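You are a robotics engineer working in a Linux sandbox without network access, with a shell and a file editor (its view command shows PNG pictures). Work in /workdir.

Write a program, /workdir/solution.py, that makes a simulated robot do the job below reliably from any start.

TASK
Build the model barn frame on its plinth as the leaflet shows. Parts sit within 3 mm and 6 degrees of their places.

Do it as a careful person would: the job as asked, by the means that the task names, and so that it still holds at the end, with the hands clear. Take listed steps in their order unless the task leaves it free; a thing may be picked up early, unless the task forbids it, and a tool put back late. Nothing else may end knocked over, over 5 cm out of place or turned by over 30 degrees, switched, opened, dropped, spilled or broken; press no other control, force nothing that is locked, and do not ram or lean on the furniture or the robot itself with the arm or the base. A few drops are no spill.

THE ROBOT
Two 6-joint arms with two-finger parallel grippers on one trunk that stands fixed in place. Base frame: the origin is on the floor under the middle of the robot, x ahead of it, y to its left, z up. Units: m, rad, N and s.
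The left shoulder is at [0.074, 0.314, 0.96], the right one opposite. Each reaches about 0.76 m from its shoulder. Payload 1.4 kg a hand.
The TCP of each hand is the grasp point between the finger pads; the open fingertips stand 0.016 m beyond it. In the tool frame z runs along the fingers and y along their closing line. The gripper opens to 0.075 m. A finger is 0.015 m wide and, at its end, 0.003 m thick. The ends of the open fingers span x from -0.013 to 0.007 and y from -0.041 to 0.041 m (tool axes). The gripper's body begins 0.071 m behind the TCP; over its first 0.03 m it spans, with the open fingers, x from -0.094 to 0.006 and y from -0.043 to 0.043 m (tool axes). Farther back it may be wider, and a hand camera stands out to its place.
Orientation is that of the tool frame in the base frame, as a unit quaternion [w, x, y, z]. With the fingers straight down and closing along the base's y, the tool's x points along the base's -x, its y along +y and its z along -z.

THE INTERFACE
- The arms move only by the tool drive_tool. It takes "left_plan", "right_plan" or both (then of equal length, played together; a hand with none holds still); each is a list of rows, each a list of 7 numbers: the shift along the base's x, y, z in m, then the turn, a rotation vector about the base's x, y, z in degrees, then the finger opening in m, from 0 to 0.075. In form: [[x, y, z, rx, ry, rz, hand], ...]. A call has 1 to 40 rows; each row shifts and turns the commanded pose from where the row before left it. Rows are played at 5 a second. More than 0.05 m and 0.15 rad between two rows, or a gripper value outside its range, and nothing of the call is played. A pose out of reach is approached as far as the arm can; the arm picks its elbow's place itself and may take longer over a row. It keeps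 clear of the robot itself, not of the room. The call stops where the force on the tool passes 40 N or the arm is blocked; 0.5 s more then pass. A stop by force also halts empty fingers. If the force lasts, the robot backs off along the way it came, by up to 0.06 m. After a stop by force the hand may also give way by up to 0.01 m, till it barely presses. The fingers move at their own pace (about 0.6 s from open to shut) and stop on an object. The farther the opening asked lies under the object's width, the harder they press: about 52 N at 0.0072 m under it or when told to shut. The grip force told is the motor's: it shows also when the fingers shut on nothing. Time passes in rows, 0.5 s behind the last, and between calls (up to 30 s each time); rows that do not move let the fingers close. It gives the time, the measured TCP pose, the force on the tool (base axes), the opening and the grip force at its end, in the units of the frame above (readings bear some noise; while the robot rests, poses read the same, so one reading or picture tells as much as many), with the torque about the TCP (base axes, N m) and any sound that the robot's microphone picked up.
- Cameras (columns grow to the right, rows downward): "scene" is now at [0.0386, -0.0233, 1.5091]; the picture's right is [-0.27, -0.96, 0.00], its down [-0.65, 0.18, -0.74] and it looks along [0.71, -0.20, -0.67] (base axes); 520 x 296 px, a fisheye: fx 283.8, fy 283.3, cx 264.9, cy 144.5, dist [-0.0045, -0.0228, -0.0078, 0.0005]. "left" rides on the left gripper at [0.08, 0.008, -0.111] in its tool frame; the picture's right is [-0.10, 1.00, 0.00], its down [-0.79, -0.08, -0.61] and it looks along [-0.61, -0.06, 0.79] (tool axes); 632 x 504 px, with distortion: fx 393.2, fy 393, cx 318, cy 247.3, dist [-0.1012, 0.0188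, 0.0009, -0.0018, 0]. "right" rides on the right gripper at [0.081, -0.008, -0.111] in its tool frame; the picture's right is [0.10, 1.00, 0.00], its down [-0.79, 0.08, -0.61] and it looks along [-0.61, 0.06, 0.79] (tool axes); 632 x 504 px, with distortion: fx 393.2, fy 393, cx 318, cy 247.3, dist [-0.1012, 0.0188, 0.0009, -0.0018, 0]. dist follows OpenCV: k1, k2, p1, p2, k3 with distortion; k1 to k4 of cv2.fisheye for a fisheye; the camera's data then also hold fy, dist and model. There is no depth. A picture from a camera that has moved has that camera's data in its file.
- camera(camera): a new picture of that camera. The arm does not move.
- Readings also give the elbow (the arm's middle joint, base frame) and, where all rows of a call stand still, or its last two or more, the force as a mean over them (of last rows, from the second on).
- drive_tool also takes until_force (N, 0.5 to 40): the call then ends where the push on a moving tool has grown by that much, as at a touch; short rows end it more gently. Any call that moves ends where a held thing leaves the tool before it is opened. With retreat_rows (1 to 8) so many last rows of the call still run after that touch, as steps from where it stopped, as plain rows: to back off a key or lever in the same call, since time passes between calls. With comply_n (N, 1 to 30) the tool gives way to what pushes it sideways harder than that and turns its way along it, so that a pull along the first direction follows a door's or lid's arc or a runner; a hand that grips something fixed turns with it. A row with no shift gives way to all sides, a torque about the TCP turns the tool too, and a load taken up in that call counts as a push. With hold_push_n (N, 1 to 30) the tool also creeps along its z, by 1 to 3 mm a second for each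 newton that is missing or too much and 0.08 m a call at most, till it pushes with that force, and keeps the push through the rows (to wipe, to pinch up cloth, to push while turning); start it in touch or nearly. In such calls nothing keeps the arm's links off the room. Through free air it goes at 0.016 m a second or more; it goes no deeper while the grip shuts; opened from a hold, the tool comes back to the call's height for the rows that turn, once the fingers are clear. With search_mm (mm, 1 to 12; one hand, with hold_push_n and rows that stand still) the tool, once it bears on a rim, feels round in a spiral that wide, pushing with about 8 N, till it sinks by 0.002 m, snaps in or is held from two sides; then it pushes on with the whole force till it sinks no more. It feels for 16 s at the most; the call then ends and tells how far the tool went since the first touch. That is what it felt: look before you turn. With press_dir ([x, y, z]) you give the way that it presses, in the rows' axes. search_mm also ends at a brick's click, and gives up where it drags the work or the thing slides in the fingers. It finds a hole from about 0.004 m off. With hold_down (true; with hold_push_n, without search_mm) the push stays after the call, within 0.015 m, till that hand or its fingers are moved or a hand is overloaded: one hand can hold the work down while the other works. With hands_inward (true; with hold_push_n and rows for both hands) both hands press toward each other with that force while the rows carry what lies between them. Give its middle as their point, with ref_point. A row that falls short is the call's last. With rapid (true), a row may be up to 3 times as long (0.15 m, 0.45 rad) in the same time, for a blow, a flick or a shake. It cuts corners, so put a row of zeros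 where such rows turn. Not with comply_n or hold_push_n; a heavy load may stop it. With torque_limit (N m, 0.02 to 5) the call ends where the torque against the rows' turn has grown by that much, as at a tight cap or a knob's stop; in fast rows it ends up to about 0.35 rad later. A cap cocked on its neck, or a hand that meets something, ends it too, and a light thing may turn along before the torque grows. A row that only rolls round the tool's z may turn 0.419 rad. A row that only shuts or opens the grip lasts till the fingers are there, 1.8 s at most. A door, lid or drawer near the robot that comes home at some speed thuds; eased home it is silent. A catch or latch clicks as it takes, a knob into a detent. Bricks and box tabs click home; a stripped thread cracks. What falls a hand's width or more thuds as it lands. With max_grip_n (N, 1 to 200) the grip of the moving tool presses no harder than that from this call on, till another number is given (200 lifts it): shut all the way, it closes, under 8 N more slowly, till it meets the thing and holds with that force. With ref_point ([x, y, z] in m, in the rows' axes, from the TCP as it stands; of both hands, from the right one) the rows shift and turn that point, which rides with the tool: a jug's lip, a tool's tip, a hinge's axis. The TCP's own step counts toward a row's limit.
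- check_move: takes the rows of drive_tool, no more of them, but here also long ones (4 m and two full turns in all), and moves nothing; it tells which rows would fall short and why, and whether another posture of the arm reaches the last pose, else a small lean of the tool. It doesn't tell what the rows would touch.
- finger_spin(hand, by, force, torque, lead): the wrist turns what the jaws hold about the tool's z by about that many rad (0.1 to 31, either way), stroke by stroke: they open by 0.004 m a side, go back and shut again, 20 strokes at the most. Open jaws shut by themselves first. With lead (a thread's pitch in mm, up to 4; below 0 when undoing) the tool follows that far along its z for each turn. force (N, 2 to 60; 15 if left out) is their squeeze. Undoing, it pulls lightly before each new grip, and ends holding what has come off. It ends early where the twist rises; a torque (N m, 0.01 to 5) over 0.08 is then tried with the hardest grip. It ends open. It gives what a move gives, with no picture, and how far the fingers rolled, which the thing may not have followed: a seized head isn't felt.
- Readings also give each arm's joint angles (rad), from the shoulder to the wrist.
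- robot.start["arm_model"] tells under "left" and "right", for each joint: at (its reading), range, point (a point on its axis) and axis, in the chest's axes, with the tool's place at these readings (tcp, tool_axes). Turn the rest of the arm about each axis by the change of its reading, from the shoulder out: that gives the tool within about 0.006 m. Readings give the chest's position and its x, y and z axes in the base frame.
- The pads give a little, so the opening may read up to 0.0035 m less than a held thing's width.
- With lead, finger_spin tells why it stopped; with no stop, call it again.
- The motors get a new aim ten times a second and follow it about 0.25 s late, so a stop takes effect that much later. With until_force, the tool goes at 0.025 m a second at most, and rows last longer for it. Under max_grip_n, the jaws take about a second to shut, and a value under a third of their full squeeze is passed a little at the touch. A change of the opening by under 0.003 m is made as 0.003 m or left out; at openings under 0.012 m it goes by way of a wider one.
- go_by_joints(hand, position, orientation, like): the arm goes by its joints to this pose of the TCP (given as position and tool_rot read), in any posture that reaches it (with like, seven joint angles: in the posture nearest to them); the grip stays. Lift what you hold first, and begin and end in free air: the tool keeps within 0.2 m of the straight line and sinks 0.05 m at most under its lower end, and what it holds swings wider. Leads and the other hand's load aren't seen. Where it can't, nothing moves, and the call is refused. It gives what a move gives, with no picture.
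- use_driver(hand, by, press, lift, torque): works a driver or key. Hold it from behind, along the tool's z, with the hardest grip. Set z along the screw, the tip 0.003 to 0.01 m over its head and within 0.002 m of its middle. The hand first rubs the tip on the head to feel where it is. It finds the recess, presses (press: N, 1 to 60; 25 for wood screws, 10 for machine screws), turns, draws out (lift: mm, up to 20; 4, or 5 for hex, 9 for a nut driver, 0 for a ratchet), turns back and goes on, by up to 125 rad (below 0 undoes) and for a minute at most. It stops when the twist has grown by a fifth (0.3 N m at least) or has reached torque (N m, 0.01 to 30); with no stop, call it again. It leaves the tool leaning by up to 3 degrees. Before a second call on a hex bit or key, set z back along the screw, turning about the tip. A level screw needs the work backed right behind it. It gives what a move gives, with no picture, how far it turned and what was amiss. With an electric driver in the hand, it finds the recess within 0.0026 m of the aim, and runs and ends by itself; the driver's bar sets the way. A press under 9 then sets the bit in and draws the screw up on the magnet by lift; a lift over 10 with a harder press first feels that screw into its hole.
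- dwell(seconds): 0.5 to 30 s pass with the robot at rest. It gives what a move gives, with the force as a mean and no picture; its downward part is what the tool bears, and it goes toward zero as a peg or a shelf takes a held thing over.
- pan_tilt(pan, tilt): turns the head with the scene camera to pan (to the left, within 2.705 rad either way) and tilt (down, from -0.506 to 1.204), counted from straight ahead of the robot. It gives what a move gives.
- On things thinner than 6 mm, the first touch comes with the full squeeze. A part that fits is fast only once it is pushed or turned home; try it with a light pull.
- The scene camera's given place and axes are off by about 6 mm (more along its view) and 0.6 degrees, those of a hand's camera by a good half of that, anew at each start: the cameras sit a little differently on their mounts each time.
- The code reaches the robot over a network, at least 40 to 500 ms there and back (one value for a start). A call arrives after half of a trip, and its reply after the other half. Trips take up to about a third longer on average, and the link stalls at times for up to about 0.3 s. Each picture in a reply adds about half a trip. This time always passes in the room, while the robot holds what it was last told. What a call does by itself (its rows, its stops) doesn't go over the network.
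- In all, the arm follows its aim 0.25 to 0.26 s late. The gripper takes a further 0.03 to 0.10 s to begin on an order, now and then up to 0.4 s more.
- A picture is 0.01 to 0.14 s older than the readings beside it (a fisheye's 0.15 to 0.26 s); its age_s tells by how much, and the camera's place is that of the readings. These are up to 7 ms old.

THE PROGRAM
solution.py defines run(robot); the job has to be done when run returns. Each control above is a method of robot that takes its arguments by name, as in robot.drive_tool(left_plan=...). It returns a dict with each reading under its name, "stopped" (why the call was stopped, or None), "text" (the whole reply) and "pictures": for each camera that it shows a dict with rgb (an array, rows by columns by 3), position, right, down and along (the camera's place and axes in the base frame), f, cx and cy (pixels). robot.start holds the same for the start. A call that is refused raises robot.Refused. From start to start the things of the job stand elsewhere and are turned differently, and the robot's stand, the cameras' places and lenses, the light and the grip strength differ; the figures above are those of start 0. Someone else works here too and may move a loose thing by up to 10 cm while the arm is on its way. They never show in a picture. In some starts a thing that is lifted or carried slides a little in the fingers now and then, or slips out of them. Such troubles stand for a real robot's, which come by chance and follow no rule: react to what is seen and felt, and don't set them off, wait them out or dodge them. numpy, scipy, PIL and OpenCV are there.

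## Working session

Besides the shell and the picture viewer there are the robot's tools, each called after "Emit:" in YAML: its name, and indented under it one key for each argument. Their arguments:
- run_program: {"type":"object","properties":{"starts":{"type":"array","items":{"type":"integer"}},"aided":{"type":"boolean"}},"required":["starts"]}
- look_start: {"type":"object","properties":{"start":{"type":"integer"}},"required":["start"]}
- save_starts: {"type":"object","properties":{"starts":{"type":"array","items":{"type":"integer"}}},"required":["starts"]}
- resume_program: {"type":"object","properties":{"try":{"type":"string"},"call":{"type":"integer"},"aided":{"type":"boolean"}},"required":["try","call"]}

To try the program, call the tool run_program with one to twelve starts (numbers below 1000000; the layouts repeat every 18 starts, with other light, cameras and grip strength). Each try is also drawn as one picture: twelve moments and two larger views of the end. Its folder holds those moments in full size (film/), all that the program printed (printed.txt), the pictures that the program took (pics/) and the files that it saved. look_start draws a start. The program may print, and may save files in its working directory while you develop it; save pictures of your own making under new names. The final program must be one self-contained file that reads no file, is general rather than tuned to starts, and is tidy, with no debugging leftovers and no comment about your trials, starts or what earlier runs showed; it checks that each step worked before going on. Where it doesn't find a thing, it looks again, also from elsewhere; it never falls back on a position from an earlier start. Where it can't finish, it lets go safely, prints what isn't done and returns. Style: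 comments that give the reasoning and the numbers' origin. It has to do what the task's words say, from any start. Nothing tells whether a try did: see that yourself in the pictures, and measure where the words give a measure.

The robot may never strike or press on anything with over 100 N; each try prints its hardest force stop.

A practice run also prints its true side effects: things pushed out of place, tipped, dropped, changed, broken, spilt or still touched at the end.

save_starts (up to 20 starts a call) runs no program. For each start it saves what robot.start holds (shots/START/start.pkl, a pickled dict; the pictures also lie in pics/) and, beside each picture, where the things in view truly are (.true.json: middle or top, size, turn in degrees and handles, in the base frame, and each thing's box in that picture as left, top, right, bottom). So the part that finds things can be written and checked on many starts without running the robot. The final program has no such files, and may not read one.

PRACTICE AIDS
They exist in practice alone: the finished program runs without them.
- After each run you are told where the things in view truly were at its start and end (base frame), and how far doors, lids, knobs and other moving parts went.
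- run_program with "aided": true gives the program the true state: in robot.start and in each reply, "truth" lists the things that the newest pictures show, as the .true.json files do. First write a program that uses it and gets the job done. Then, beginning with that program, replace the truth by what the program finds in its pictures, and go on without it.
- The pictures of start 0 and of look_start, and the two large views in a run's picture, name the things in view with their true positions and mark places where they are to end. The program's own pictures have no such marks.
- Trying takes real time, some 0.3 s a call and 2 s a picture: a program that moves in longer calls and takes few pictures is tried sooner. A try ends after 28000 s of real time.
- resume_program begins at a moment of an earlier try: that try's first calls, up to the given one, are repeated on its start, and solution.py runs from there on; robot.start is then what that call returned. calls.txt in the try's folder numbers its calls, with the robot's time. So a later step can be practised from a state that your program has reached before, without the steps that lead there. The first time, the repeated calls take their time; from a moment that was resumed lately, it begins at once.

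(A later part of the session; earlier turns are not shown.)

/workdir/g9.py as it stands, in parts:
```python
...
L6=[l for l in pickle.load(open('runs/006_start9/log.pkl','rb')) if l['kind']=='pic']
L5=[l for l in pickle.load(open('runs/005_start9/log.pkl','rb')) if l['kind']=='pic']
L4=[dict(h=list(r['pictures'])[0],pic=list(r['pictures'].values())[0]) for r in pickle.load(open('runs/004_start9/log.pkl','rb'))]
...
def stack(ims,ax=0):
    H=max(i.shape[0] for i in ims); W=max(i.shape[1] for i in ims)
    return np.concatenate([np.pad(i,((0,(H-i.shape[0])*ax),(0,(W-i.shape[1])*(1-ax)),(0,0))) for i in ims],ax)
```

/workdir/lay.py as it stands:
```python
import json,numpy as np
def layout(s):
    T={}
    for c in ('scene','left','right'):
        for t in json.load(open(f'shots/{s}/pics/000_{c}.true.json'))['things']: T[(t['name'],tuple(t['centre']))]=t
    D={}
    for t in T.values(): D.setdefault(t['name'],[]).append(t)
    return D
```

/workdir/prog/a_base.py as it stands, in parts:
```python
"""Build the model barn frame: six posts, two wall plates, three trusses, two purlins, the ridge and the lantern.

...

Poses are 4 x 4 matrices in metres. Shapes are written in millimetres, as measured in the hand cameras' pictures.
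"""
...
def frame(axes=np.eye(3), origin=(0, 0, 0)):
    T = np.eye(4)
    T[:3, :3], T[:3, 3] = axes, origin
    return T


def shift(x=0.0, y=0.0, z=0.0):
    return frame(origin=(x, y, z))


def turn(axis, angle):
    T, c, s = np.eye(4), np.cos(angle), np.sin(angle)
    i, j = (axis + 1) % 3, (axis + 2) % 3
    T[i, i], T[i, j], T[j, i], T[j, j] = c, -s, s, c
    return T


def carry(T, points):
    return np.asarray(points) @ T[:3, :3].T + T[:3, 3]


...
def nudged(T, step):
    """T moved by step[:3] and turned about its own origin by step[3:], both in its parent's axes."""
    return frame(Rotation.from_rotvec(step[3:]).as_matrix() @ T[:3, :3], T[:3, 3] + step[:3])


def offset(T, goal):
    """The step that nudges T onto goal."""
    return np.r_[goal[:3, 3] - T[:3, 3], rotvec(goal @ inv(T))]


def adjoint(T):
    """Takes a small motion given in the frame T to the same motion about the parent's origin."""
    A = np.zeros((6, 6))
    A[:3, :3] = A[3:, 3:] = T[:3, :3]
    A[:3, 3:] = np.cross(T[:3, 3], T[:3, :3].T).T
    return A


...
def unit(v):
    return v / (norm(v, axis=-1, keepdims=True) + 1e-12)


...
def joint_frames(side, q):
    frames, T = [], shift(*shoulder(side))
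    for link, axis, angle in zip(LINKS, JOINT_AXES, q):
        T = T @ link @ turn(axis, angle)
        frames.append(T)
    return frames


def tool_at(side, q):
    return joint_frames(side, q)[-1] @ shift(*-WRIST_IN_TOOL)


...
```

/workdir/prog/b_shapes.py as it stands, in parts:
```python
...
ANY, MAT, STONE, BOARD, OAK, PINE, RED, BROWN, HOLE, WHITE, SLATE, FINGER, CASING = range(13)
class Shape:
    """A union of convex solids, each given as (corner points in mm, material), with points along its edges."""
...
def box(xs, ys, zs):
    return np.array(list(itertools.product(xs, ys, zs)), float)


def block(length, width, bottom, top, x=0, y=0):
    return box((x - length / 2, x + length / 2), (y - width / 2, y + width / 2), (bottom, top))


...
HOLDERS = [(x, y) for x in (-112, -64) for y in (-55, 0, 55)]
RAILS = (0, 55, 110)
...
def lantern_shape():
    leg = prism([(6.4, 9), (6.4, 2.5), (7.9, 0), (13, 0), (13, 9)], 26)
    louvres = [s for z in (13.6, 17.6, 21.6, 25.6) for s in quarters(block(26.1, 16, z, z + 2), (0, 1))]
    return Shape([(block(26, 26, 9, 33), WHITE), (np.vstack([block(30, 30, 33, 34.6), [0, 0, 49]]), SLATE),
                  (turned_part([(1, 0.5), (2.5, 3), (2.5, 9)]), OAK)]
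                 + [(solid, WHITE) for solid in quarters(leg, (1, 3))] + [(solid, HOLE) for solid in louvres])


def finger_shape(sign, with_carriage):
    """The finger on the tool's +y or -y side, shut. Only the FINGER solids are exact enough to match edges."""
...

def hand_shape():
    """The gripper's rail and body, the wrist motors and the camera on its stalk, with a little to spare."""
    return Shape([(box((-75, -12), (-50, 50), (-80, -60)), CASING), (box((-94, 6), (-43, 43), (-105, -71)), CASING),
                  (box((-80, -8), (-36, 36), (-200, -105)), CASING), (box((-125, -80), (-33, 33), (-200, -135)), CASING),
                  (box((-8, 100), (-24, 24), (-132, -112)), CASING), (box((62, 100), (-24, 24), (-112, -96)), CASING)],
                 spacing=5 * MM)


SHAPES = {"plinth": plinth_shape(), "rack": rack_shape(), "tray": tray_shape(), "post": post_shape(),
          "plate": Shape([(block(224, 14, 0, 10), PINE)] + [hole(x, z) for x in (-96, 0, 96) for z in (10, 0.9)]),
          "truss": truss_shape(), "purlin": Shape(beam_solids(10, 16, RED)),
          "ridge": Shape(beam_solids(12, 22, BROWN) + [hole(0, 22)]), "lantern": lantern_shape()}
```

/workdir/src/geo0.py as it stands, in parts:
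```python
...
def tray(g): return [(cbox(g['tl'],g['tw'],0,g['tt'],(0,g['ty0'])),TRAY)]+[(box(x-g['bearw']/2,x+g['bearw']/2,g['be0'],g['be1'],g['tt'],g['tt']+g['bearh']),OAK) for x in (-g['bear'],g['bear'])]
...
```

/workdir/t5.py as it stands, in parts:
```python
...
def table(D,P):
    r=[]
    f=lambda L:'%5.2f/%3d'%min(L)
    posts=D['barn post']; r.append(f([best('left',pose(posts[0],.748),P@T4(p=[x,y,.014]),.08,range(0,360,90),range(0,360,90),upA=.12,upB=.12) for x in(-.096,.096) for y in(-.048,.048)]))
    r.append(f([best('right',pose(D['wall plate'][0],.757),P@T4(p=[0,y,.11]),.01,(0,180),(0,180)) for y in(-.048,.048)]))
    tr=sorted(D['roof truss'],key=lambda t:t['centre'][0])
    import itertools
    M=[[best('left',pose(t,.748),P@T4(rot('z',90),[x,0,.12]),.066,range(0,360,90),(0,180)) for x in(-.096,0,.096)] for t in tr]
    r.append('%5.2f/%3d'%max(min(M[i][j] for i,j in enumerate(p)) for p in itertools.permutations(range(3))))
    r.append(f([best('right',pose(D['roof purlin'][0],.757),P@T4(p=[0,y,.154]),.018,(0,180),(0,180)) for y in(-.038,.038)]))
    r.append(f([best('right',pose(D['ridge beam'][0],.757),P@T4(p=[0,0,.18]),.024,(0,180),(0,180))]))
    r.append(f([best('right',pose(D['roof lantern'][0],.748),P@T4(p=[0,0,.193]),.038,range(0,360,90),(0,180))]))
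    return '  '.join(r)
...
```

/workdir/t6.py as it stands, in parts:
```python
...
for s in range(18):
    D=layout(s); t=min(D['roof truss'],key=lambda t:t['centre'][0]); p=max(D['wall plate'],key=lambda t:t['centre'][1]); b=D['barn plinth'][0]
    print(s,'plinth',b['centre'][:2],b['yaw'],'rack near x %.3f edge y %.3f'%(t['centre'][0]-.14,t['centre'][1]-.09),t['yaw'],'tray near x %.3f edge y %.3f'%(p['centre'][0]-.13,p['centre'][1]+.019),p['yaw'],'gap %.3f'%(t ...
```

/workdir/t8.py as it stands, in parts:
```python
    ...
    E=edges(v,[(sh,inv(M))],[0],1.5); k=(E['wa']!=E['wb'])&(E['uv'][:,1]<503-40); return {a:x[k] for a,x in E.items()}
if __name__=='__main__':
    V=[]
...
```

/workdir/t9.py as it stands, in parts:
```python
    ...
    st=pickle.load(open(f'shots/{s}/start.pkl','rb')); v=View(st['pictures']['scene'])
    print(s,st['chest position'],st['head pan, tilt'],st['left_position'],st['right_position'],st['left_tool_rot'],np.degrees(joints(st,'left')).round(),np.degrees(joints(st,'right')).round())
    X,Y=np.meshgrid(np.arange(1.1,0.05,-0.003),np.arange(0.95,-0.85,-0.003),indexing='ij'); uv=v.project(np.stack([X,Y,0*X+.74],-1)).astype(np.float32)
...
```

```bash
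cd /workdir && python - <<'E'
s=open('prog/b_shapes.py').read()
a=s.index('def hand_shape'); b=s.index('SHAPES = {')
s=s[:a]+'''def hand_shape():
    """The gripper's rail and body, the wrist motors and the camera's stalk, with a little to spare."""
    return Shape([(box((-75, -12), (-50, 50), (-80, -60)), CASING), (box((-94, 6), (-43, 43), (-105, -71)), CASING),
                  (box((-80, -8), (-36, 36), (-200, -105)), CASING), (box((-125, -80), (-33, 33), (-200, -135)), CASING),
                  (box((-8, 70), (-14, 14), (-135, -116)), CASING)], spacing=5 * MM)


'''+s[b:]
s=s.replace('''"lantern": lantern_shape()}''','''"lantern": lantern_shape(),
          "hand": hand_shape(), "camera": Shape([(block(30, 30, -30, 2), CASING)])}''')
open('prog/b_shapes.py','w').write(s)
E
cat > prog/c_view.py <<'E'
# -------------------------------------------------------------------------------------------------- pictures

def camera_pose(picture):
    axes = np.c_[picture["right"], picture["down"], picture["along"]]
    return frame(Rotation.from_matrix(axes).as_matrix(), picture["position"])


class View:
    """One picture, with its lens and the body that stands for its camera."""

    def __init__(self, picture, camera):
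        self.camera, self.rgb = camera, picture["rgb"]
        self.size = np.array(self.rgb.shape[1::-1])
        self.focal, self.centre = np.array([picture["f"], picture["fy"]]), np.array([picture["cx"], picture["cy"]])
        self.dist, self.fisheye = np.array(picture["dist"], float), picture["model"] == "fisheye"
        self.image = cv2.GaussianBlur(self.rgb.astype(np.float32), (0, 0), 0.7)
        self.edge_maps = {}

    def pixels(self, points, pose=None):
        """Where points of the base frame appear."""
        pose = self.camera.pose() if pose is None else pose
        local = (points - pose[:3, 3]) @ pose[:3, :3]
        x, k = local[..., :2] / np.maximum(local[..., 2:], 1e-3), self.dist
        r2 = (x * x).sum(-1, keepdims=True)
        if self.fisheye:
            r = np.sqrt(r2) + 1e-9
            t = np.arctan(r)
            x = x / r * t * np.polyval([k[3], k[2], k[1], k[0], 1], t * t)
        else:
            a, b, r2 = x[..., :1], x[..., 1:], np.minimum(r2, 2.5)
            x = x * np.polyval([k[4], k[1], k[0], 1], r2) + np.concatenate(
                [2 * k[2] * a * b + k[3] * (r2 + 2 * a * a), k[2] * (r2 + 2 * b * b) + 2 * k[3] * a * b], -1)
        return x * self.focal + self.centre

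    def holds(self, uv, border=4):
        return ((uv > border) & (uv < self.size - 1 - border)).all(-1)

    def flow(self, points):
        """Pixels per small motion of the points about the base frame's origin: shape (points, 2, 6)."""
        pose = self.camera.pose()
        uv = self.pixels(points, pose)
        g = np.stack([(self.pixels(points + 1e-5 * axis, pose) - uv) / 1e-5 for axis in np.eye(3)], -1)
        return np.concatenate([g, np.cross(points[:, None], g)], -1)

    def sample(self, image, uv):
        uv = uv.astype(np.float32)
        return cv2.remap(image, uv[..., 0], uv[..., 1], cv2.INTER_LINEAR, borderMode=cv2.BORDER_REPLICATE)

    def edge_map(self, reach):
        """For each of 8 directions, how near an edge of that direction is, fading out over about reach pixels."""
        if not self.edge_maps:
            # Gradients of the logarithm are the same in the arms' shadows as in full light.
            gx, gy = (cv2.Sobel(np.log(self.image + 12), cv2.CV_32F, *order) / 4 for order in ((1, 0), (0, 1)))
            xx, yy, xy = (cv2.GaussianBlur(v.mean(2), (0, 0), 0.8) for v in (gx * gx, gy * gy, gx * gy))
            angle, power = 0.5 * np.arctan2(2 * xy, xx - yy), np.hypot(xx - yy, 2 * xy)
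            grid, step = np.dstack(np.indices(power.shape)[::-1]), np.dstack([np.cos(angle), np.sin(angle)])
            crest = (power >= self.sample(power, grid + step)) & (power >= self.sample(power, grid - step))
            self.edge_maps[0] = [np.float32(crest * power / (power + 0.01)
                                            * np.clip(2 * np.cos(2 * angle - k * np.pi / 4) - 1, 0, 1)) for k in range(8)]
        if reach not in self.edge_maps:
            discs = [cv2.getStructuringElement(cv2.MORPH_ELLIPSE, (2 * round(r * reach) + 1,) * 2) for r in (0.5, 1, 1.5)]
            self.edge_maps[reach] = np.array([cv2.GaussianBlur(sum(cv2.dilate(m, d) for d in discs) / 3, (0, 0), reach / 3)
                                              for m in self.edge_maps[0]])
        return self.edge_maps[reach]


def cast(scene, origin, rays):
    """Depth, index in the scene, material and normal of what unit rays hit. The scene lists (shape, pose)."""
    depth, owner = np.full(len(rays), 9.0), np.full(len(rays), -1)
    material, normal = np.full(len(rays), ANY), np.zeros((len(rays), 3))

    def toward(ball, directions):
        """The rays that pass through a ball, given relative to the eye."""
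        clear = ball[:3] @ ball[:3] - ball[3] ** 2
        return np.nonzero(directions @ ball[:3] > (np.sqrt(clear) if clear > 0 else -9))[0]

    for index, (shape, T) in enumerate(scene):
        near = toward(np.r_[carry(T, shape.middle) - origin, shape.radius + 2 * MM], rays)
        local, eye = rays[near] @ T[:3, :3], (origin - T[:3, 3]) @ T[:3, :3]
        for planes, ball, stuff in zip(shape.planes, shape.balls, shape.materials) if len(near) else ():
            k = toward(ball - np.r_[eye, 0], local)
            if len(k):
                slope = planes[:, :3] @ local[k].T + 1e-12
                t = -(planes[:, :3] @ eye + planes[:, 3])[:, None] / slope
                entries = np.where(slope < 0, t, -9)
                enter, k = entries.max(0), near[k]
                hit = (enter < np.where(slope < 0, 9, t).min(0)) & (enter > 0) & (enter < depth[k])
                k = k[hit]
                depth[k], owner[k], material[k] = enter[hit], index, stuff
                normal[k] = planes[entries[:, hit].argmax(0), :3] @ T[:3, :3].T
    return depth, owner, material, normal


class Edges:
    """The points on the edges of some bodies that a view should show, and what lies on either side of each."""

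    def __init__(self, view, bodies, scenery=()):
        self.view, self.bodies = view, bodies
        scene = [(body.shape, body.pose()) for body in [*bodies, *scenery]]
        eye, own = view.camera.pose(), scene[:len(bodies)]
        owner = np.concatenate([np.full(len(shape.points), k) for k, (shape, _) in enumerate(own)])
        local = np.vstack([shape.points for shape, _ in own])
        points = np.vstack([carry(T, shape.points) for shape, T in own])
        tangents = np.vstack([shape.tangents @ T[:3, :3].T for shape, T in own])
        uv, rays = view.pixels(points, eye), unit(points - eye[:3, 3])
        keep = view.holds(uv) & (rays @ eye[:3, 2] > 0.5) & (np.abs((rays * tangents).sum(1)) < 0.99)
        owner, local, points, tangents, uv, rays = (a[keep] for a in (owner, local, points, tangents, uv, rays))

        # Two rays, half a pixel to either side, tell whether the edge is in sight and whether it makes a contrast.
        across, half, reach = unit(np.cross(rays, tangents)), 0.5 / view.focal[0], norm(points - eye[:3, 3], axis=1)
        hits = cast(scene, eye[:3, 3], np.vstack([rays + half * across, rays - half * across]))
        depth, seen, material, normal = (a.reshape(2, len(rays), *a.shape[1:]) for a in hits)
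        slack = 0.4 * MM + 4 * half * reach
        in_sight = (depth.min(0) > reach - slack) & ((np.abs(depth - reach) < slack) & (seen == owner)).any(0)
        crease = (normal[0] * normal[1]).sum(1) < 0.82
        step = np.abs(depth[0] - depth[1]) > 3 * MM + 2 * slack
        contrast = (material[0] != material[1]) | ((crease | step) & (material[0] != FINGER))
        along = unit(view.pixels(points + 1e-4 * tangents, eye) - uv)
        n = np.c_[along[:, 1], -along[:, 0]]
        n *= np.sign(((view.pixels(points + 1e-4 * across, eye) - uv) * n).sum(1))[:, None]

        # Points closer than 2.5 pixels would only repeat one another.
        keep = np.nonzero(in_sight & contrast & (material != CASING).all(0))[0]
        bearing = np.round(np.arctan2(n[keep, 1], n[keep, 0]) * 8 / np.pi).astype(int) % 8
        first = np.unique(np.floor(uv[keep] / 2.5) @ [4, 4000] + bearing // 2, return_index=True)[1]
        keep, self.bearing = keep[first], bearing[first]
        self.owner, self.local, self.normal, self.materials = owner[keep], local[keep], n[keep], material[:, keep]
        self.sharp = (crease | (material[0] != material[1]))[keep]

    def points(self):
        poses = np.array([body.pose() for body in self.bodies])[self.owner]
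        return np.einsum("nij,nj->ni", poses[:, :3, :3], self.local) + poses[:, :3, 3]

    def measure(self, spread):
        """How far along its normal each point's edge lies in the picture, and how credible that edge is."""
        uv, n = self.view.pixels(self.points()), self.normal
        steps = np.arange(-5, 5.01, 0.5)
        line = uv[:, None] + steps[:, None] * n[:, None]
        profile = sum(self.view.sample(self.view.image, line + side * n[:, None, ::-1] * [1, -1])
                      for side in (-1.2, 0, 1.2)) / 3
        ahead, behind = profile[:, 4:], profile[:, :-4]
        slope = norm(ahead - behind, axis=2)
        before, at, after = slope[:, :-2], slope[:, 1:-1], slope[:, 2:]
        peak = (at > before) & (at >= after)
        t = steps[3:-3] + peak * 0.25 * (before - after) / np.minimum(before - 2 * at + after, -1e-6)
        power = (((ahead - behind) / ((ahead + behind) / 2 + 12)) ** 2).mean(2)[:, 1:-1]
        weight = peak * power / (power + 0.01) * np.exp(-0.5 * (t / spread) ** 2)
        best = np.arange(len(t)), weight.argmax(1)
        return t[best], weight[best]

    def search(self, chosen, flow, covariance):
        """The small motion, drawn from the covariance, that lays the chosen points best onto the picture's edges."""
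        view, uv, bearing = self.view, self.view.pixels(self.points()[chosen]), self.bearing[chosen]
        values, vectors = np.linalg.eigh(covariance)
        root = vectors * np.sqrt(np.maximum(values, 0))
        lever = (flow @ root).reshape(-1, 6)

        def score(z, reach):
            u, v = np.round(uv + (z @ lever.T).reshape(len(z), -1, 2)).clip(0, view.size - 1).astype(int).T
            return view.edge_map(reach)[bearing[:, None], v, u].mean(0) - 0.002 * (z * z).sum(1)

        values, vectors = np.linalg.eigh(lever.T @ lever / len(uv))
        gain = np.sqrt(np.maximum(values, 1e-9))
        z = RNG.normal(size=(int(np.clip(4 * np.prod(1 + gain / 3), 200, 6000)), 6))
        z[0] = 0
        z = z[np.argsort(-score(z, 5))[:30]]
        for reach, pixels in ((5, 3), (5, 2), (2, 1.5), (2, 1), (2, 0.6), (2, 0.4)):
            trials = z[:, None] + (RNG.normal(size=(len(z), 24, 6)) * np.minimum(pixels / gain, 0.6)) @ vectors.T
            trials[:, 0] = z
            scores = score(trials.reshape(-1, 6), reach).reshape(len(z), -1)
            z = trials[np.arange(len(z)), scores.argmax(1)]
        return root @ z[scores.max(1).argmax()], scores.max()


E
cat > prog/d_world.py <<'E'
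# ------------------------------------------------------------------------------------------------- estimation

def spread(mm, degrees):
    """Standard deviations of a pose: along three axes, then about them."""
    return np.r_[np.broadcast_to(mm, 3) * MM, np.broadcast_to(degrees, 3) * DEG]


class Body:
    """A thing whose pose is kept relative to its parent, so that it follows when the parent is found elsewhere."""

    def __init__(self, world, kind, parent, T, sigma, shape=None):
        self.world, self.kind, self.shape = world, kind, shape or SHAPES.get(kind)
        self.states = world.add(self, len(sigma))
        self.attach(parent, T, sigma)

    def attach(self, parent, T, sigma, pivot=None):
        """Forget the pose and start afresh. The turns in sigma are about the pivot, a point of the parent."""
        self.parent, self.T, P = parent, T, self.world.P
        P[self.states], P[:, self.states] = 0, 0
        self.loosen(sigma, pivot)

    def loosen(self, sigma, pivot=None):
        root = np.diag(sigma) if pivot is None else adjoint(shift(*(pivot - self.T[:3, 3]))) * sigma
        self.world.P[self.states, self.states] += root @ root.T

    def pose(self):
        return self.T if self.parent is None else self.parent.pose() @ self.T

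    def within(self, other):
        return self is other or (self.parent is not None and self.parent.within(other))

    def lever(self):
        """The body's small motion about the base frame's origin, per state of the filter."""
        if self.parent is None:
            S, above = np.zeros((6, len(self.world.P))), np.eye(4)
        else:
            S, above = self.parent.lever(), self.parent.pose()
        S[:, self.states] = adjoint(above @ shift(*self.T[:3, 3]))
        return S

    def correct(self, step):
        self.T = nudged(self.T, step)


class World:
    """All bodies, and the covariance of their errors."""

    def __init__(self):
        self.bodies, self.P = [], np.zeros((0, 0))

    def add(self, body, count):
        self.bodies.append(body)
        self.P = np.pad(self.P, (0, count))
        return slice(len(self.P) - count, len(self.P))

    def correct(self, step):
        for body in self.bodies:
            if step[body.states].any():
                body.correct(step[body.states])

    def observe(self, view, bodies, scenery):
        """Fit the bodies to a picture. Returns, per body, the number of its edge points and the share found."""
        moved, none = np.zeros(len(self.P)), np.zeros((len(self.P),) * 2)
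        edges = Edges(view, bodies, scenery)

        def move_to(step):
            self.correct(step - moved)
            moved[:] = step

        def narrowed(P, information):
            P = np.linalg.solve(np.eye(len(P)) + P @ information, P)
            return (P + P.T) / 2

        # First a wide search for each family of bodies that may lie more than a pixel off, the largest first:
        # what it tells about the camera narrows the search for the next.
        rough = self.P
        families = [(body, np.array([b.within(body) for b in bodies])) for body in self.bodies if body.kind != "table"]
        for body, members in sorted(families, key=lambda family: -family[1][edges.owner].sum()):
            chosen = RNG.permutation(np.nonzero(members[edges.owner])[0])[:300]
            if len(chosen) < 25:
                continue
            S, flow = body.lever() - view.camera.lever(), view.flow(edges.points()[chosen])
            rows = np.einsum("ni,nij->nj", edges.normal[chosen], flow)
            H = rows.T @ rows / len(rows)
            if np.trace(H @ S @ rough @ S.T) > 1.2 ** 2:
                motion, score = edges.search(chosen, flow, S @ rough @ S.T)
                if score > 0.3:
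                    rough = narrowed(rough, 8 * S.T @ H @ S)
                    move_to(moved + rough @ (8 * S.T @ H @ motion))
                    if motion @ H @ motion > 3 ** 2:
                        edges = Edges(view, bodies, scenery)

        # Then an iterated Kalman update on all edge points, each good to about a pixel, with outliers damped.
        information = none
        for width in (2, 1.4, 1, 0.8) if len(edges.owner) else ():
            if width == 1.4:
                edges = Edges(view, bodies, scenery)
            found, weight = edges.measure(width)
            rows = np.einsum("ni,nij->nj", edges.normal, view.flow(edges.points()))
            J, eye = np.zeros((len(rows), len(moved))), view.camera.lever()
            for k in np.unique(edges.owner):
                J[edges.owner == k] = rows[edges.owner == k] @ (bodies[k].lever() - eye)
            found, step = found + J @ moved, moved
            for _ in range(3):
                trust = weight / (1 + (1.5 * (found - J @ step) / width) ** 2)
                information = J.T @ (J * trust[:, None])
                step = narrowed(self.P, information) @ (J.T @ (trust * found))
            move_to(step)
        self.P = narrowed(self.P, information)
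        self.edges = edges
        weight = edges.measure(0.8)[1]
        return {bodies[k]: ((edges.owner == k).sum(), weight[edges.owner == k].mean()) for k in np.unique(edges.owner)}


E
cat > prog/e_arm.py <<'E'
# ------------------------------------------------------------------------------------------------------- arms

class Arm(Body):
    """An arm as a body: its pose is the true tool's, its states are the errors of its joint readings."""

    # Zero errors grow toward the wrist (the hand is 2 to 6 degrees off), each gear has some play, and a rest of
    # about 2 mrad changes from place to place.
    ZERO = np.array([0.6, 0.6, 0.6, 1.3, 1.3, 3.0]) * DEG
    PLAY = np.array([0.3, 0.1, 0.1, 0.1, 0.15, 0.15]) * DEG
    REST = 0.002
    SAG = np.array([0.3, 0.3, 0.3, 0.3, 0.3, 0.3]) * DEG

    def __init__(self, world, robot, name):
        self.robot, self.name, self.side = robot, name, 1 if name == "left" else -1
        self.errors, self.motor, self.sense, self.held = np.zeros(24), None, np.zeros(6), None
        super().__init__(world, "hand", None, np.eye(4), np.r_[np.full(6, self.REST), self.ZERO, self.PLAY, self.SAG])
        self.fingers = [Body(world, "finger", self, np.eye(4), spread((0, 0.15, 0), 0), finger_shape(s, s == self.side))
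                        for s in (1, -1)]
        self.read(robot.start)
        mount = inv(self.told_pose(robot.start)) @ camera_pose(robot.start["pictures"][name])
        self.camera = Body(world, "camera", self, mount, spread(3.5, 0.4))

    def told_pose(self, reply):
        w, x, y, z = reply[self.name + "_tool_rot"]
        return frame(Rotation.from_quat([x, y, z, w]).as_matrix(), reply[self.name + "_position"])

    def read(self, reply):
        a, s = reply[self.name + "_joint angles"], -self.side
        motor = np.array([s * a[0], a[1], a[3], a[4], s * (a[5] - np.pi / 2), s * a[6]])
        if self.motor is not None and (motor != self.motor).any():
            kept, rest = 0.85 * np.exp(-norm(motor - self.motor) / 0.5), slice(self.states.start, self.states.start + 6)
            self.errors[:6] *= kept
            self.world.P[rest] *= kept
            self.world.P[:, rest] *= kept
            self.world.P[rest, rest] += (1 - kept ** 2) * self.REST ** 2 * np.eye(6)
        self.motor, self.width = motor, reply[self.name + "_grip_width"]
        for finger, sign in zip(self.fingers, (1, -1)):
            finger.attach(self, shift(y=sign * self.width / 2), spread((0, 0.15, 0), 0))
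        self.correct(0)

    def terms(self, q, sense):
        """The joints' errors per state, in a posture and with each gear's play taken up in the given sense."""
        frames = joint_frames(self.side, q)
        weight_at = carry(frames[-1], [0.01, 0, 0.06])
        load = [np.cross(weight_at - T[:3, 3], [0, 0, -1]) @ T[:3, axis] / arm
                for T, axis, arm in zip(frames, JOINT_AXES, (1, 0.4, 0.25, 0.1, 0.05, 0.01))]
        return np.hstack([np.eye(6), np.eye(6), np.diag(sense), np.diag(load)])

    def correct(self, step):
        self.errors = self.errors + step
        self.q = self.motor + self.terms(self.motor, self.sense) @ self.errors
        self.T = tool_at(self.side, self.q)

    def lever(self):
        S = np.zeros((6, len(self.world.P)))
        axes = np.array([adjoint(T)[:, 3 + axis] for T, axis in zip(joint_frames(self.side, self.q), JOINT_AXES)]).T
        S[:, self.states] = axes @ self.terms(self.motor, self.sense)
        return S


E
cat > dv.py <<'E'
import os
os.environ['OMP_NUM_THREADS']=os.environ['OPENBLAS_NUM_THREADS']='1'
import glob,pickle,json,time,sys,types
exec(''.join(open(f).read() for f in sorted(glob.glob('/workdir/prog/[a-y]_*.py'))))
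np.set_printoptions(suppress=True,linewidth=170,precision=2)
def draw(view,edges,sc=2,gam=.7,crop=None,flip=True):
    im=cv2.resize(((view.rgb[...,::-1]/255.)**gam*255).astype(np.uint8),None,fx=sc,fy=sc,interpolation=cv2.INTER_CUBIC)
    if edges is not None and len(edges.owner):
        w=edges.measure(.8)[1]
        for p,k in zip(view.pixels(edges.points()),w):
            x,y=np.round((p+.5)*sc-.5).astype(int); im[max(y-1,0):y+1,max(x-1,0):x+1]=(255,80,0) if k>.3 else (0,0,255)
    if not view.fisheye and flip: im=im[::-1,::-1]
    if crop is not None: im=im[int(crop[1]*sc):int(crop[3]*sc),int(crop[0]*sc):int(crop[2]*sc)]
    return np.ascontiguousarray(im)
def sheet(ims,cols,f='tmp/a.png',width=1900):
    H=max(i.shape[0] for i in ims); W=max(i.shape[1] for i in ims); ims=[np.pad(i,((0,H-i.shape[0]),(0,W-i.shape[1]),(0,0))) for i in ims]
    while len(ims)%cols: ims.append(ims[0]*0)
    im=np.vstack([np.hstack(ims[i:i+cols]) for i in range(0,len(ims),cols)]); k=min(1,width/im.shape[1],2000/im.shape[0])
    cv2.imwrite(f,cv2.resize(im,None,fx=k,fy=k,interpolation=cv2.INTER_AREA))
E
cat > u1.py <<'E'
exec(open('dv.py').read())
from lay import layout
def truthworld(w,D,err=1.):
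    table=Body(w,'table',None,shift(z=.74),spread((0,0,2),0),Shape([(box((200,750),(-600,650),(-20,0)),MAT)]))
    P=lambda t,z,a=0:shift(*t['centre'][:2],z)@turn(Z,(t['yaw']+a)*DEG)
    flat=spread((err,err,0),(0,0,err*.5)); on=spread((.5,.5,.1),(.1,.1,.4)); out=[]
    out.append(Body(w,'plinth',table,P(D['barn plinth'][0],0),flat))
    t=min(D['roof truss'],key=lambda t:t['centre'][0]); rack=Body(w,'rack',table,P(t,0,90),flat); out.append(rack)
    out+=[Body(w,'post',rack,shift(x*MM,y*MM,.008),on) for x,y in HOLDERS]+[Body(w,'truss',rack,shift(x*MM,0,.008)@turn(Z,np.pi/2),on) for x in RAILS]
    t=max(D['wall plate'],key=lambda t:t['centre'][1]); tray=Body(w,'tray',table,P(t,0)@shift(y=-.1115),flat); out.append(tray)
    for n,k in (('wall plate','plate'),('roof purlin','purlin'),('ridge beam','ridge'),('roof lantern','lantern')):
        for t in D[n]:
            if t['tilt']<10: out.append(Body(w,k,tray,inv(tray.T)@P(t,t['foot_top_z'][0]-.74),on))
    return table,out
def rep(res): return ' '.join('%s:%d/%.2f'%(b.kind[:4],n,s) for b,(n,s) in res.items() if n>30)
if __name__=='__main__':
    st=pickle.load(open('shots/9/start.pkl','rb')); robot=types.SimpleNamespace(start=st)
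    w=World(); A={h:Arm(w,robot,h) for h in ('left','right')}; table,things=truthworld(w,layout(9),8)
    L=[l for l in pickle.load(open('runs/005_start9/log.pkl','rb')) if l['kind']=='pic']
    ims=[]
    exec(open('src/kin.py').read(),K:={})
    for i,l in enumerate([dict(h=h,r=st,pic=st['pictures'][h]) for h in A]+L):
        a=A[l['h']]
        if 'cmd' in l: a.sense=np.tanh((K['ik'](l['h'],*l['cmd'])[0]-K['joints'](l['r'],l['h']))/.005)
        a.read(l['r']); v=View(l['pic'],a.camera); T=a.pose(); t=time.time()
        res=w.observe(v,things+a.fingers,[table,a]); print(i,l['h'],'%.2fs'%(time.time()-t),offset(T,a.pose())*1000,rep(res)[:90])
        if i in (0,1,2,20): ims.append(draw(v,w.edges))
    for a in A.values(): print(np.degrees(a.errors[6:]).reshape(3,6),a.camera.T[:3,3]*1000)
    print(table.T[2,3],things[0].T[:3,3]*1000)
    sheet(ims,2)
E
python u1.py
```

```text
0 left 0.38s [ -2.69  -6.05   0.86 -31.17   6.55  -0.38] plin:293/0.69 rack:748/0.83 post:81/0.78 post:150/0.74 post:148/0.73 post:122/0.64 post:12
1 right 0.47s [-3.71 -3.96  0.84 -0.33 18.42 48.82] plin:925/0.73 rack:385/0.88 trus:131/0.80 trus:246/0.79 trus:261/0.76 tray:636/0.80 plat:2
2 right 0.33s [ 0.83 -4.42 -2.71 -2.51  9.18  0.09] plin:1254/0.71 rack:450/0.77 post:61/0.68 trus:36/0.76 trus:217/0.73 trus:249/0.75 tray:50
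3 right 0.31s [ 0.03 -1.38  0.38  1.37  2.92  5.16] plin:1189/0.76 rack:559/0.77 post:153/0.63 post:42/0.69 trus:196/0.72 trus:260/0.76 fing:7
4 right 0.38s [-1.94  2.5  -2.79  0.13  2.48 -1.23] plin:1393/0.65 rack:508/0.83 post:89/0.87 trus:252/0.79 trus:358/0.81 trus:326/0.79 tray:3
5 right 0.33s [-0.22 -1.11  0.27 -1.88  0.71 -3.97] plin:1539/0.69 rack:444/0.88 trus:185/0.80 trus:357/0.81 trus:260/0.79 tray:243/0.60 plat:
6 right 0.31s [ 0.16 -1.36 -0.78 -1.84  0.18  1.58] plin:1443/0.69 rack:580/0.81 post:122/0.74 post:39/0.67 post:35/0.63 post:39/0.83 trus:194
7 right 0.32s [-1.45  0.86 -0.82  1.02  0.51  2.69] plin:1434/0.69 rack:406/0.90 post:47/0.82 trus:272/0.84 trus:346/0.81 trus:289/0.80 tray:3
8 right 0.34s [-1.49 -0.02 -1.57 -4.6   2.55  3.12] plin:1561/0.71 rack:359/0.86 trus:224/0.82 trus:367/0.81 trus:329/0.81 tray:193/0.73 plat:
9 right 0.33s [ 0.32 -0.83  0.59 -0.16 -0.73 -1.22] plin:1263/0.74 rack:602/0.80 post:127/0.65 post:82/0.61 post:74/0.69 post:120/0.73 post:61
10 right 0.29s [-0.79  0.35 -1.11 -0.74  2.14 -0.23] plin:1519/0.70 rack:239/0.86 trus:43/0.86 trus:175/0.80 trus:302/0.83 tray:230/0.74 plat:2
11 right 0.33s [-0.43  0.15 -0.3   0.51  0.32  1.12] plin:1474/0.71 rack:295/0.87 trus:284/0.84 trus:357/0.80 trus:73/0.79 tray:192/0.70 plat:2
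12 right 0.35s [-0.19 -0.49 -0.34 -2.27  0.4   2.1 ] plin:1331/0.78 rack:561/0.87 post:86/0.75 post:172/0.80 post:161/0.84 trus:283/0.80 trus:1
13 right 0.33s [-0.33 -0.63 -0.09 -0.85  0.34  1.71] plin:1277/0.75 rack:674/0.84 post:117/0.75 post:71/0.73 post:68/0.71 post:111/0.83 post:71
14 right 0.31s [-0.08 -0.07 -0.18 -0.11  0.43  1.5 ] plin:1460/0.74 rack:487/0.87 post:185/0.82 post:39/0.91 trus:327/0.82 trus:334/0.79 trus:9
15 right 0.33s [ 1.49 -1.2   0.55  0.85 -3.71 -3.32] plin:1213/0.70 rack:532/0.76 post:114/0.78 post:45/0.78 post:79/0.60 post:57/0.61 post:33/
16 right 0.30s [-0.3  -0.75 -0.79 -1.44  3.48 -0.76] plin:1511/0.68 rack:314/0.90 trus:55/0.85 trus:195/0.81 trus:366/0.82 tray:204/0.56 plat:1
17 right 0.33s [ 0.41 -0.35  0.36 -0.55 -1.55  0.76] plin:1268/0.72 rack:430/0.74 post:128/0.68 post:96/0.64 post:74/0.51 trus:157/0.69 trus:10
18 left 0.32s [ 0.5   6.4  -1.1  20.08 -3.77  3.34] plin:1340/0.65 rack:36/0.71 tray:346/0.73 plat:247/0.85 plat:200/0.86 purl:163/0.89 purl:8
19 left 0.32s [-0.74 -0.91 -0.9   2.98  2.51  0.57] plin:1084/0.73 tray:230/0.68 plat:271/0.84 plat:240/0.79 purl:210/0.71 purl:132/0.83 ridg:
20 left 0.37s [ 1.03  1.95 -2.01 15.76 -5.01  2.19] plin:1355/0.64 rack:43/0.83 tray:346/0.70 plat:276/0.85 plat:240/0.87 purl:196/0.88 purl:1
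21 left 0.39s [ 0.7  -0.57 -1.97  6.9  -9.65  3.22] plin:1407/0.71 rack:609/0.81 post:109/0.75 post:170/0.74 post:157/0.75 post:33/0.88 trus:2
22 left 0.36s [-1.6  -1.01  1.16  2.11 -0.94 -3.49] plin:1651/0.65 rack:418/0.84 post:36/0.88 trus:216/0.79 trus:378/0.74 trus:374/0.75 tray:2
23 left 0.31s [ 0.36  0.71  0.33  1.38 -2.08 -2.09] plin:1135/0.66 tray:296/0.70 plat:241/0.86 plat:213/0.82 purl:153/0.65 purl:89/0.85 ridg:7
24 left 0.32s [ 1.03  0.32 -0.23  1.26 -2.7  -0.48] plin:1297/0.67 rack:39/0.68 tray:239/0.67 plat:230/0.84 plat:176/0.60 purl:116/0.83 purl:6
25 left 0.33s [-0.88  0.26 -0.79  3.55  1.99  1.24] plin:1454/0.66 rack:378/0.87 trus:177/0.80 trus:371/0.75 trus:266/0.70 tray:213/0.57 plat:
26 left 0.29s [-0.69 -0.83  0.24  2.27 -1.26 -4.11] plin:1321/0.63 rack:134/0.84 trus:63/0.75 trus:118/0.75 tray:255/0.72 plat:222/0.90 plat:1
27 left 0.33s [-0.1   0.16 -0.04  1.21 -0.82 -0.89] plin:1540/0.63 rack:140/0.82 trus:111/0.70 trus:172/0.72 trus:162/0.74 tray:242/0.71 plat:
28 left 0.30s [-0.82  0.25 -0.5   3.5   0.29 -2.61] plin:1160/0.67 tray:380/0.74 plat:305/0.88 plat:247/0.88 purl:203/0.88 purl:121/0.88 ridg:
29 left 0.31s [-0.22  0.29 -0.22  1.09  0.53  1.52] plin:1363/0.62 rack:36/0.89 tray:421/0.72 plat:257/0.89 plat:231/0.88 purl:180/0.87 purl:1
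30 left 0.28s [ 0.53  0.19  1.01  0.82 -3.12  1.25] plin:1216/0.72 tray:252/0.70 plat:182/0.85 plat:125/0.81 purl:108/0.89 purl:64/0.89 ridg:5
31 left 0.29s [-0.66 -0.02  0.16  1.71  0.9   0.45] plin:1561/0.67 rack:231/0.88 trus:44/0.74 trus:117/0.77 trus:190/0.78 tray:288/0.67 plat:2
32 left 0.25s [ 0.51  0.46  0.86  0.42 -2.4   1.57] plin:1130/0.68 tray:324/0.73 plat:215/0.89 plat:151/0.87 purl:105/0.84 fing:70/0.64 fing:7
33 left 0.28s [ 0.3   0.25 -0.24  0.6  -0.09  1.27] plin:1194/0.70 tray:224/0.71 plat:232/0.86 plat:238/0.69 purl:159/0.81 purl:144/0.82 ridg:
[[ 0.31  0.17  0.08  1.09  0.31  1.04]
 [-0.19 -0.05 -0.    0.01 -0.08 -0.02]
 [ 0.    0.15  0.25  0.16  0.2  -0.01]] [  74.47    8.47 -108.9 ]
[[-0.22  0.02  0.32  0.68 -0.75 -3.19]
 [-0.14 -0.07 -0.01  0.02 -0.08  0.04]
 [ 0.    0.12  0.36  0.02  0.06  0.14]] [  80.61   -7.85 -105.88]
0.7366663204501678 [473.65  15.19  -0.  ]
```

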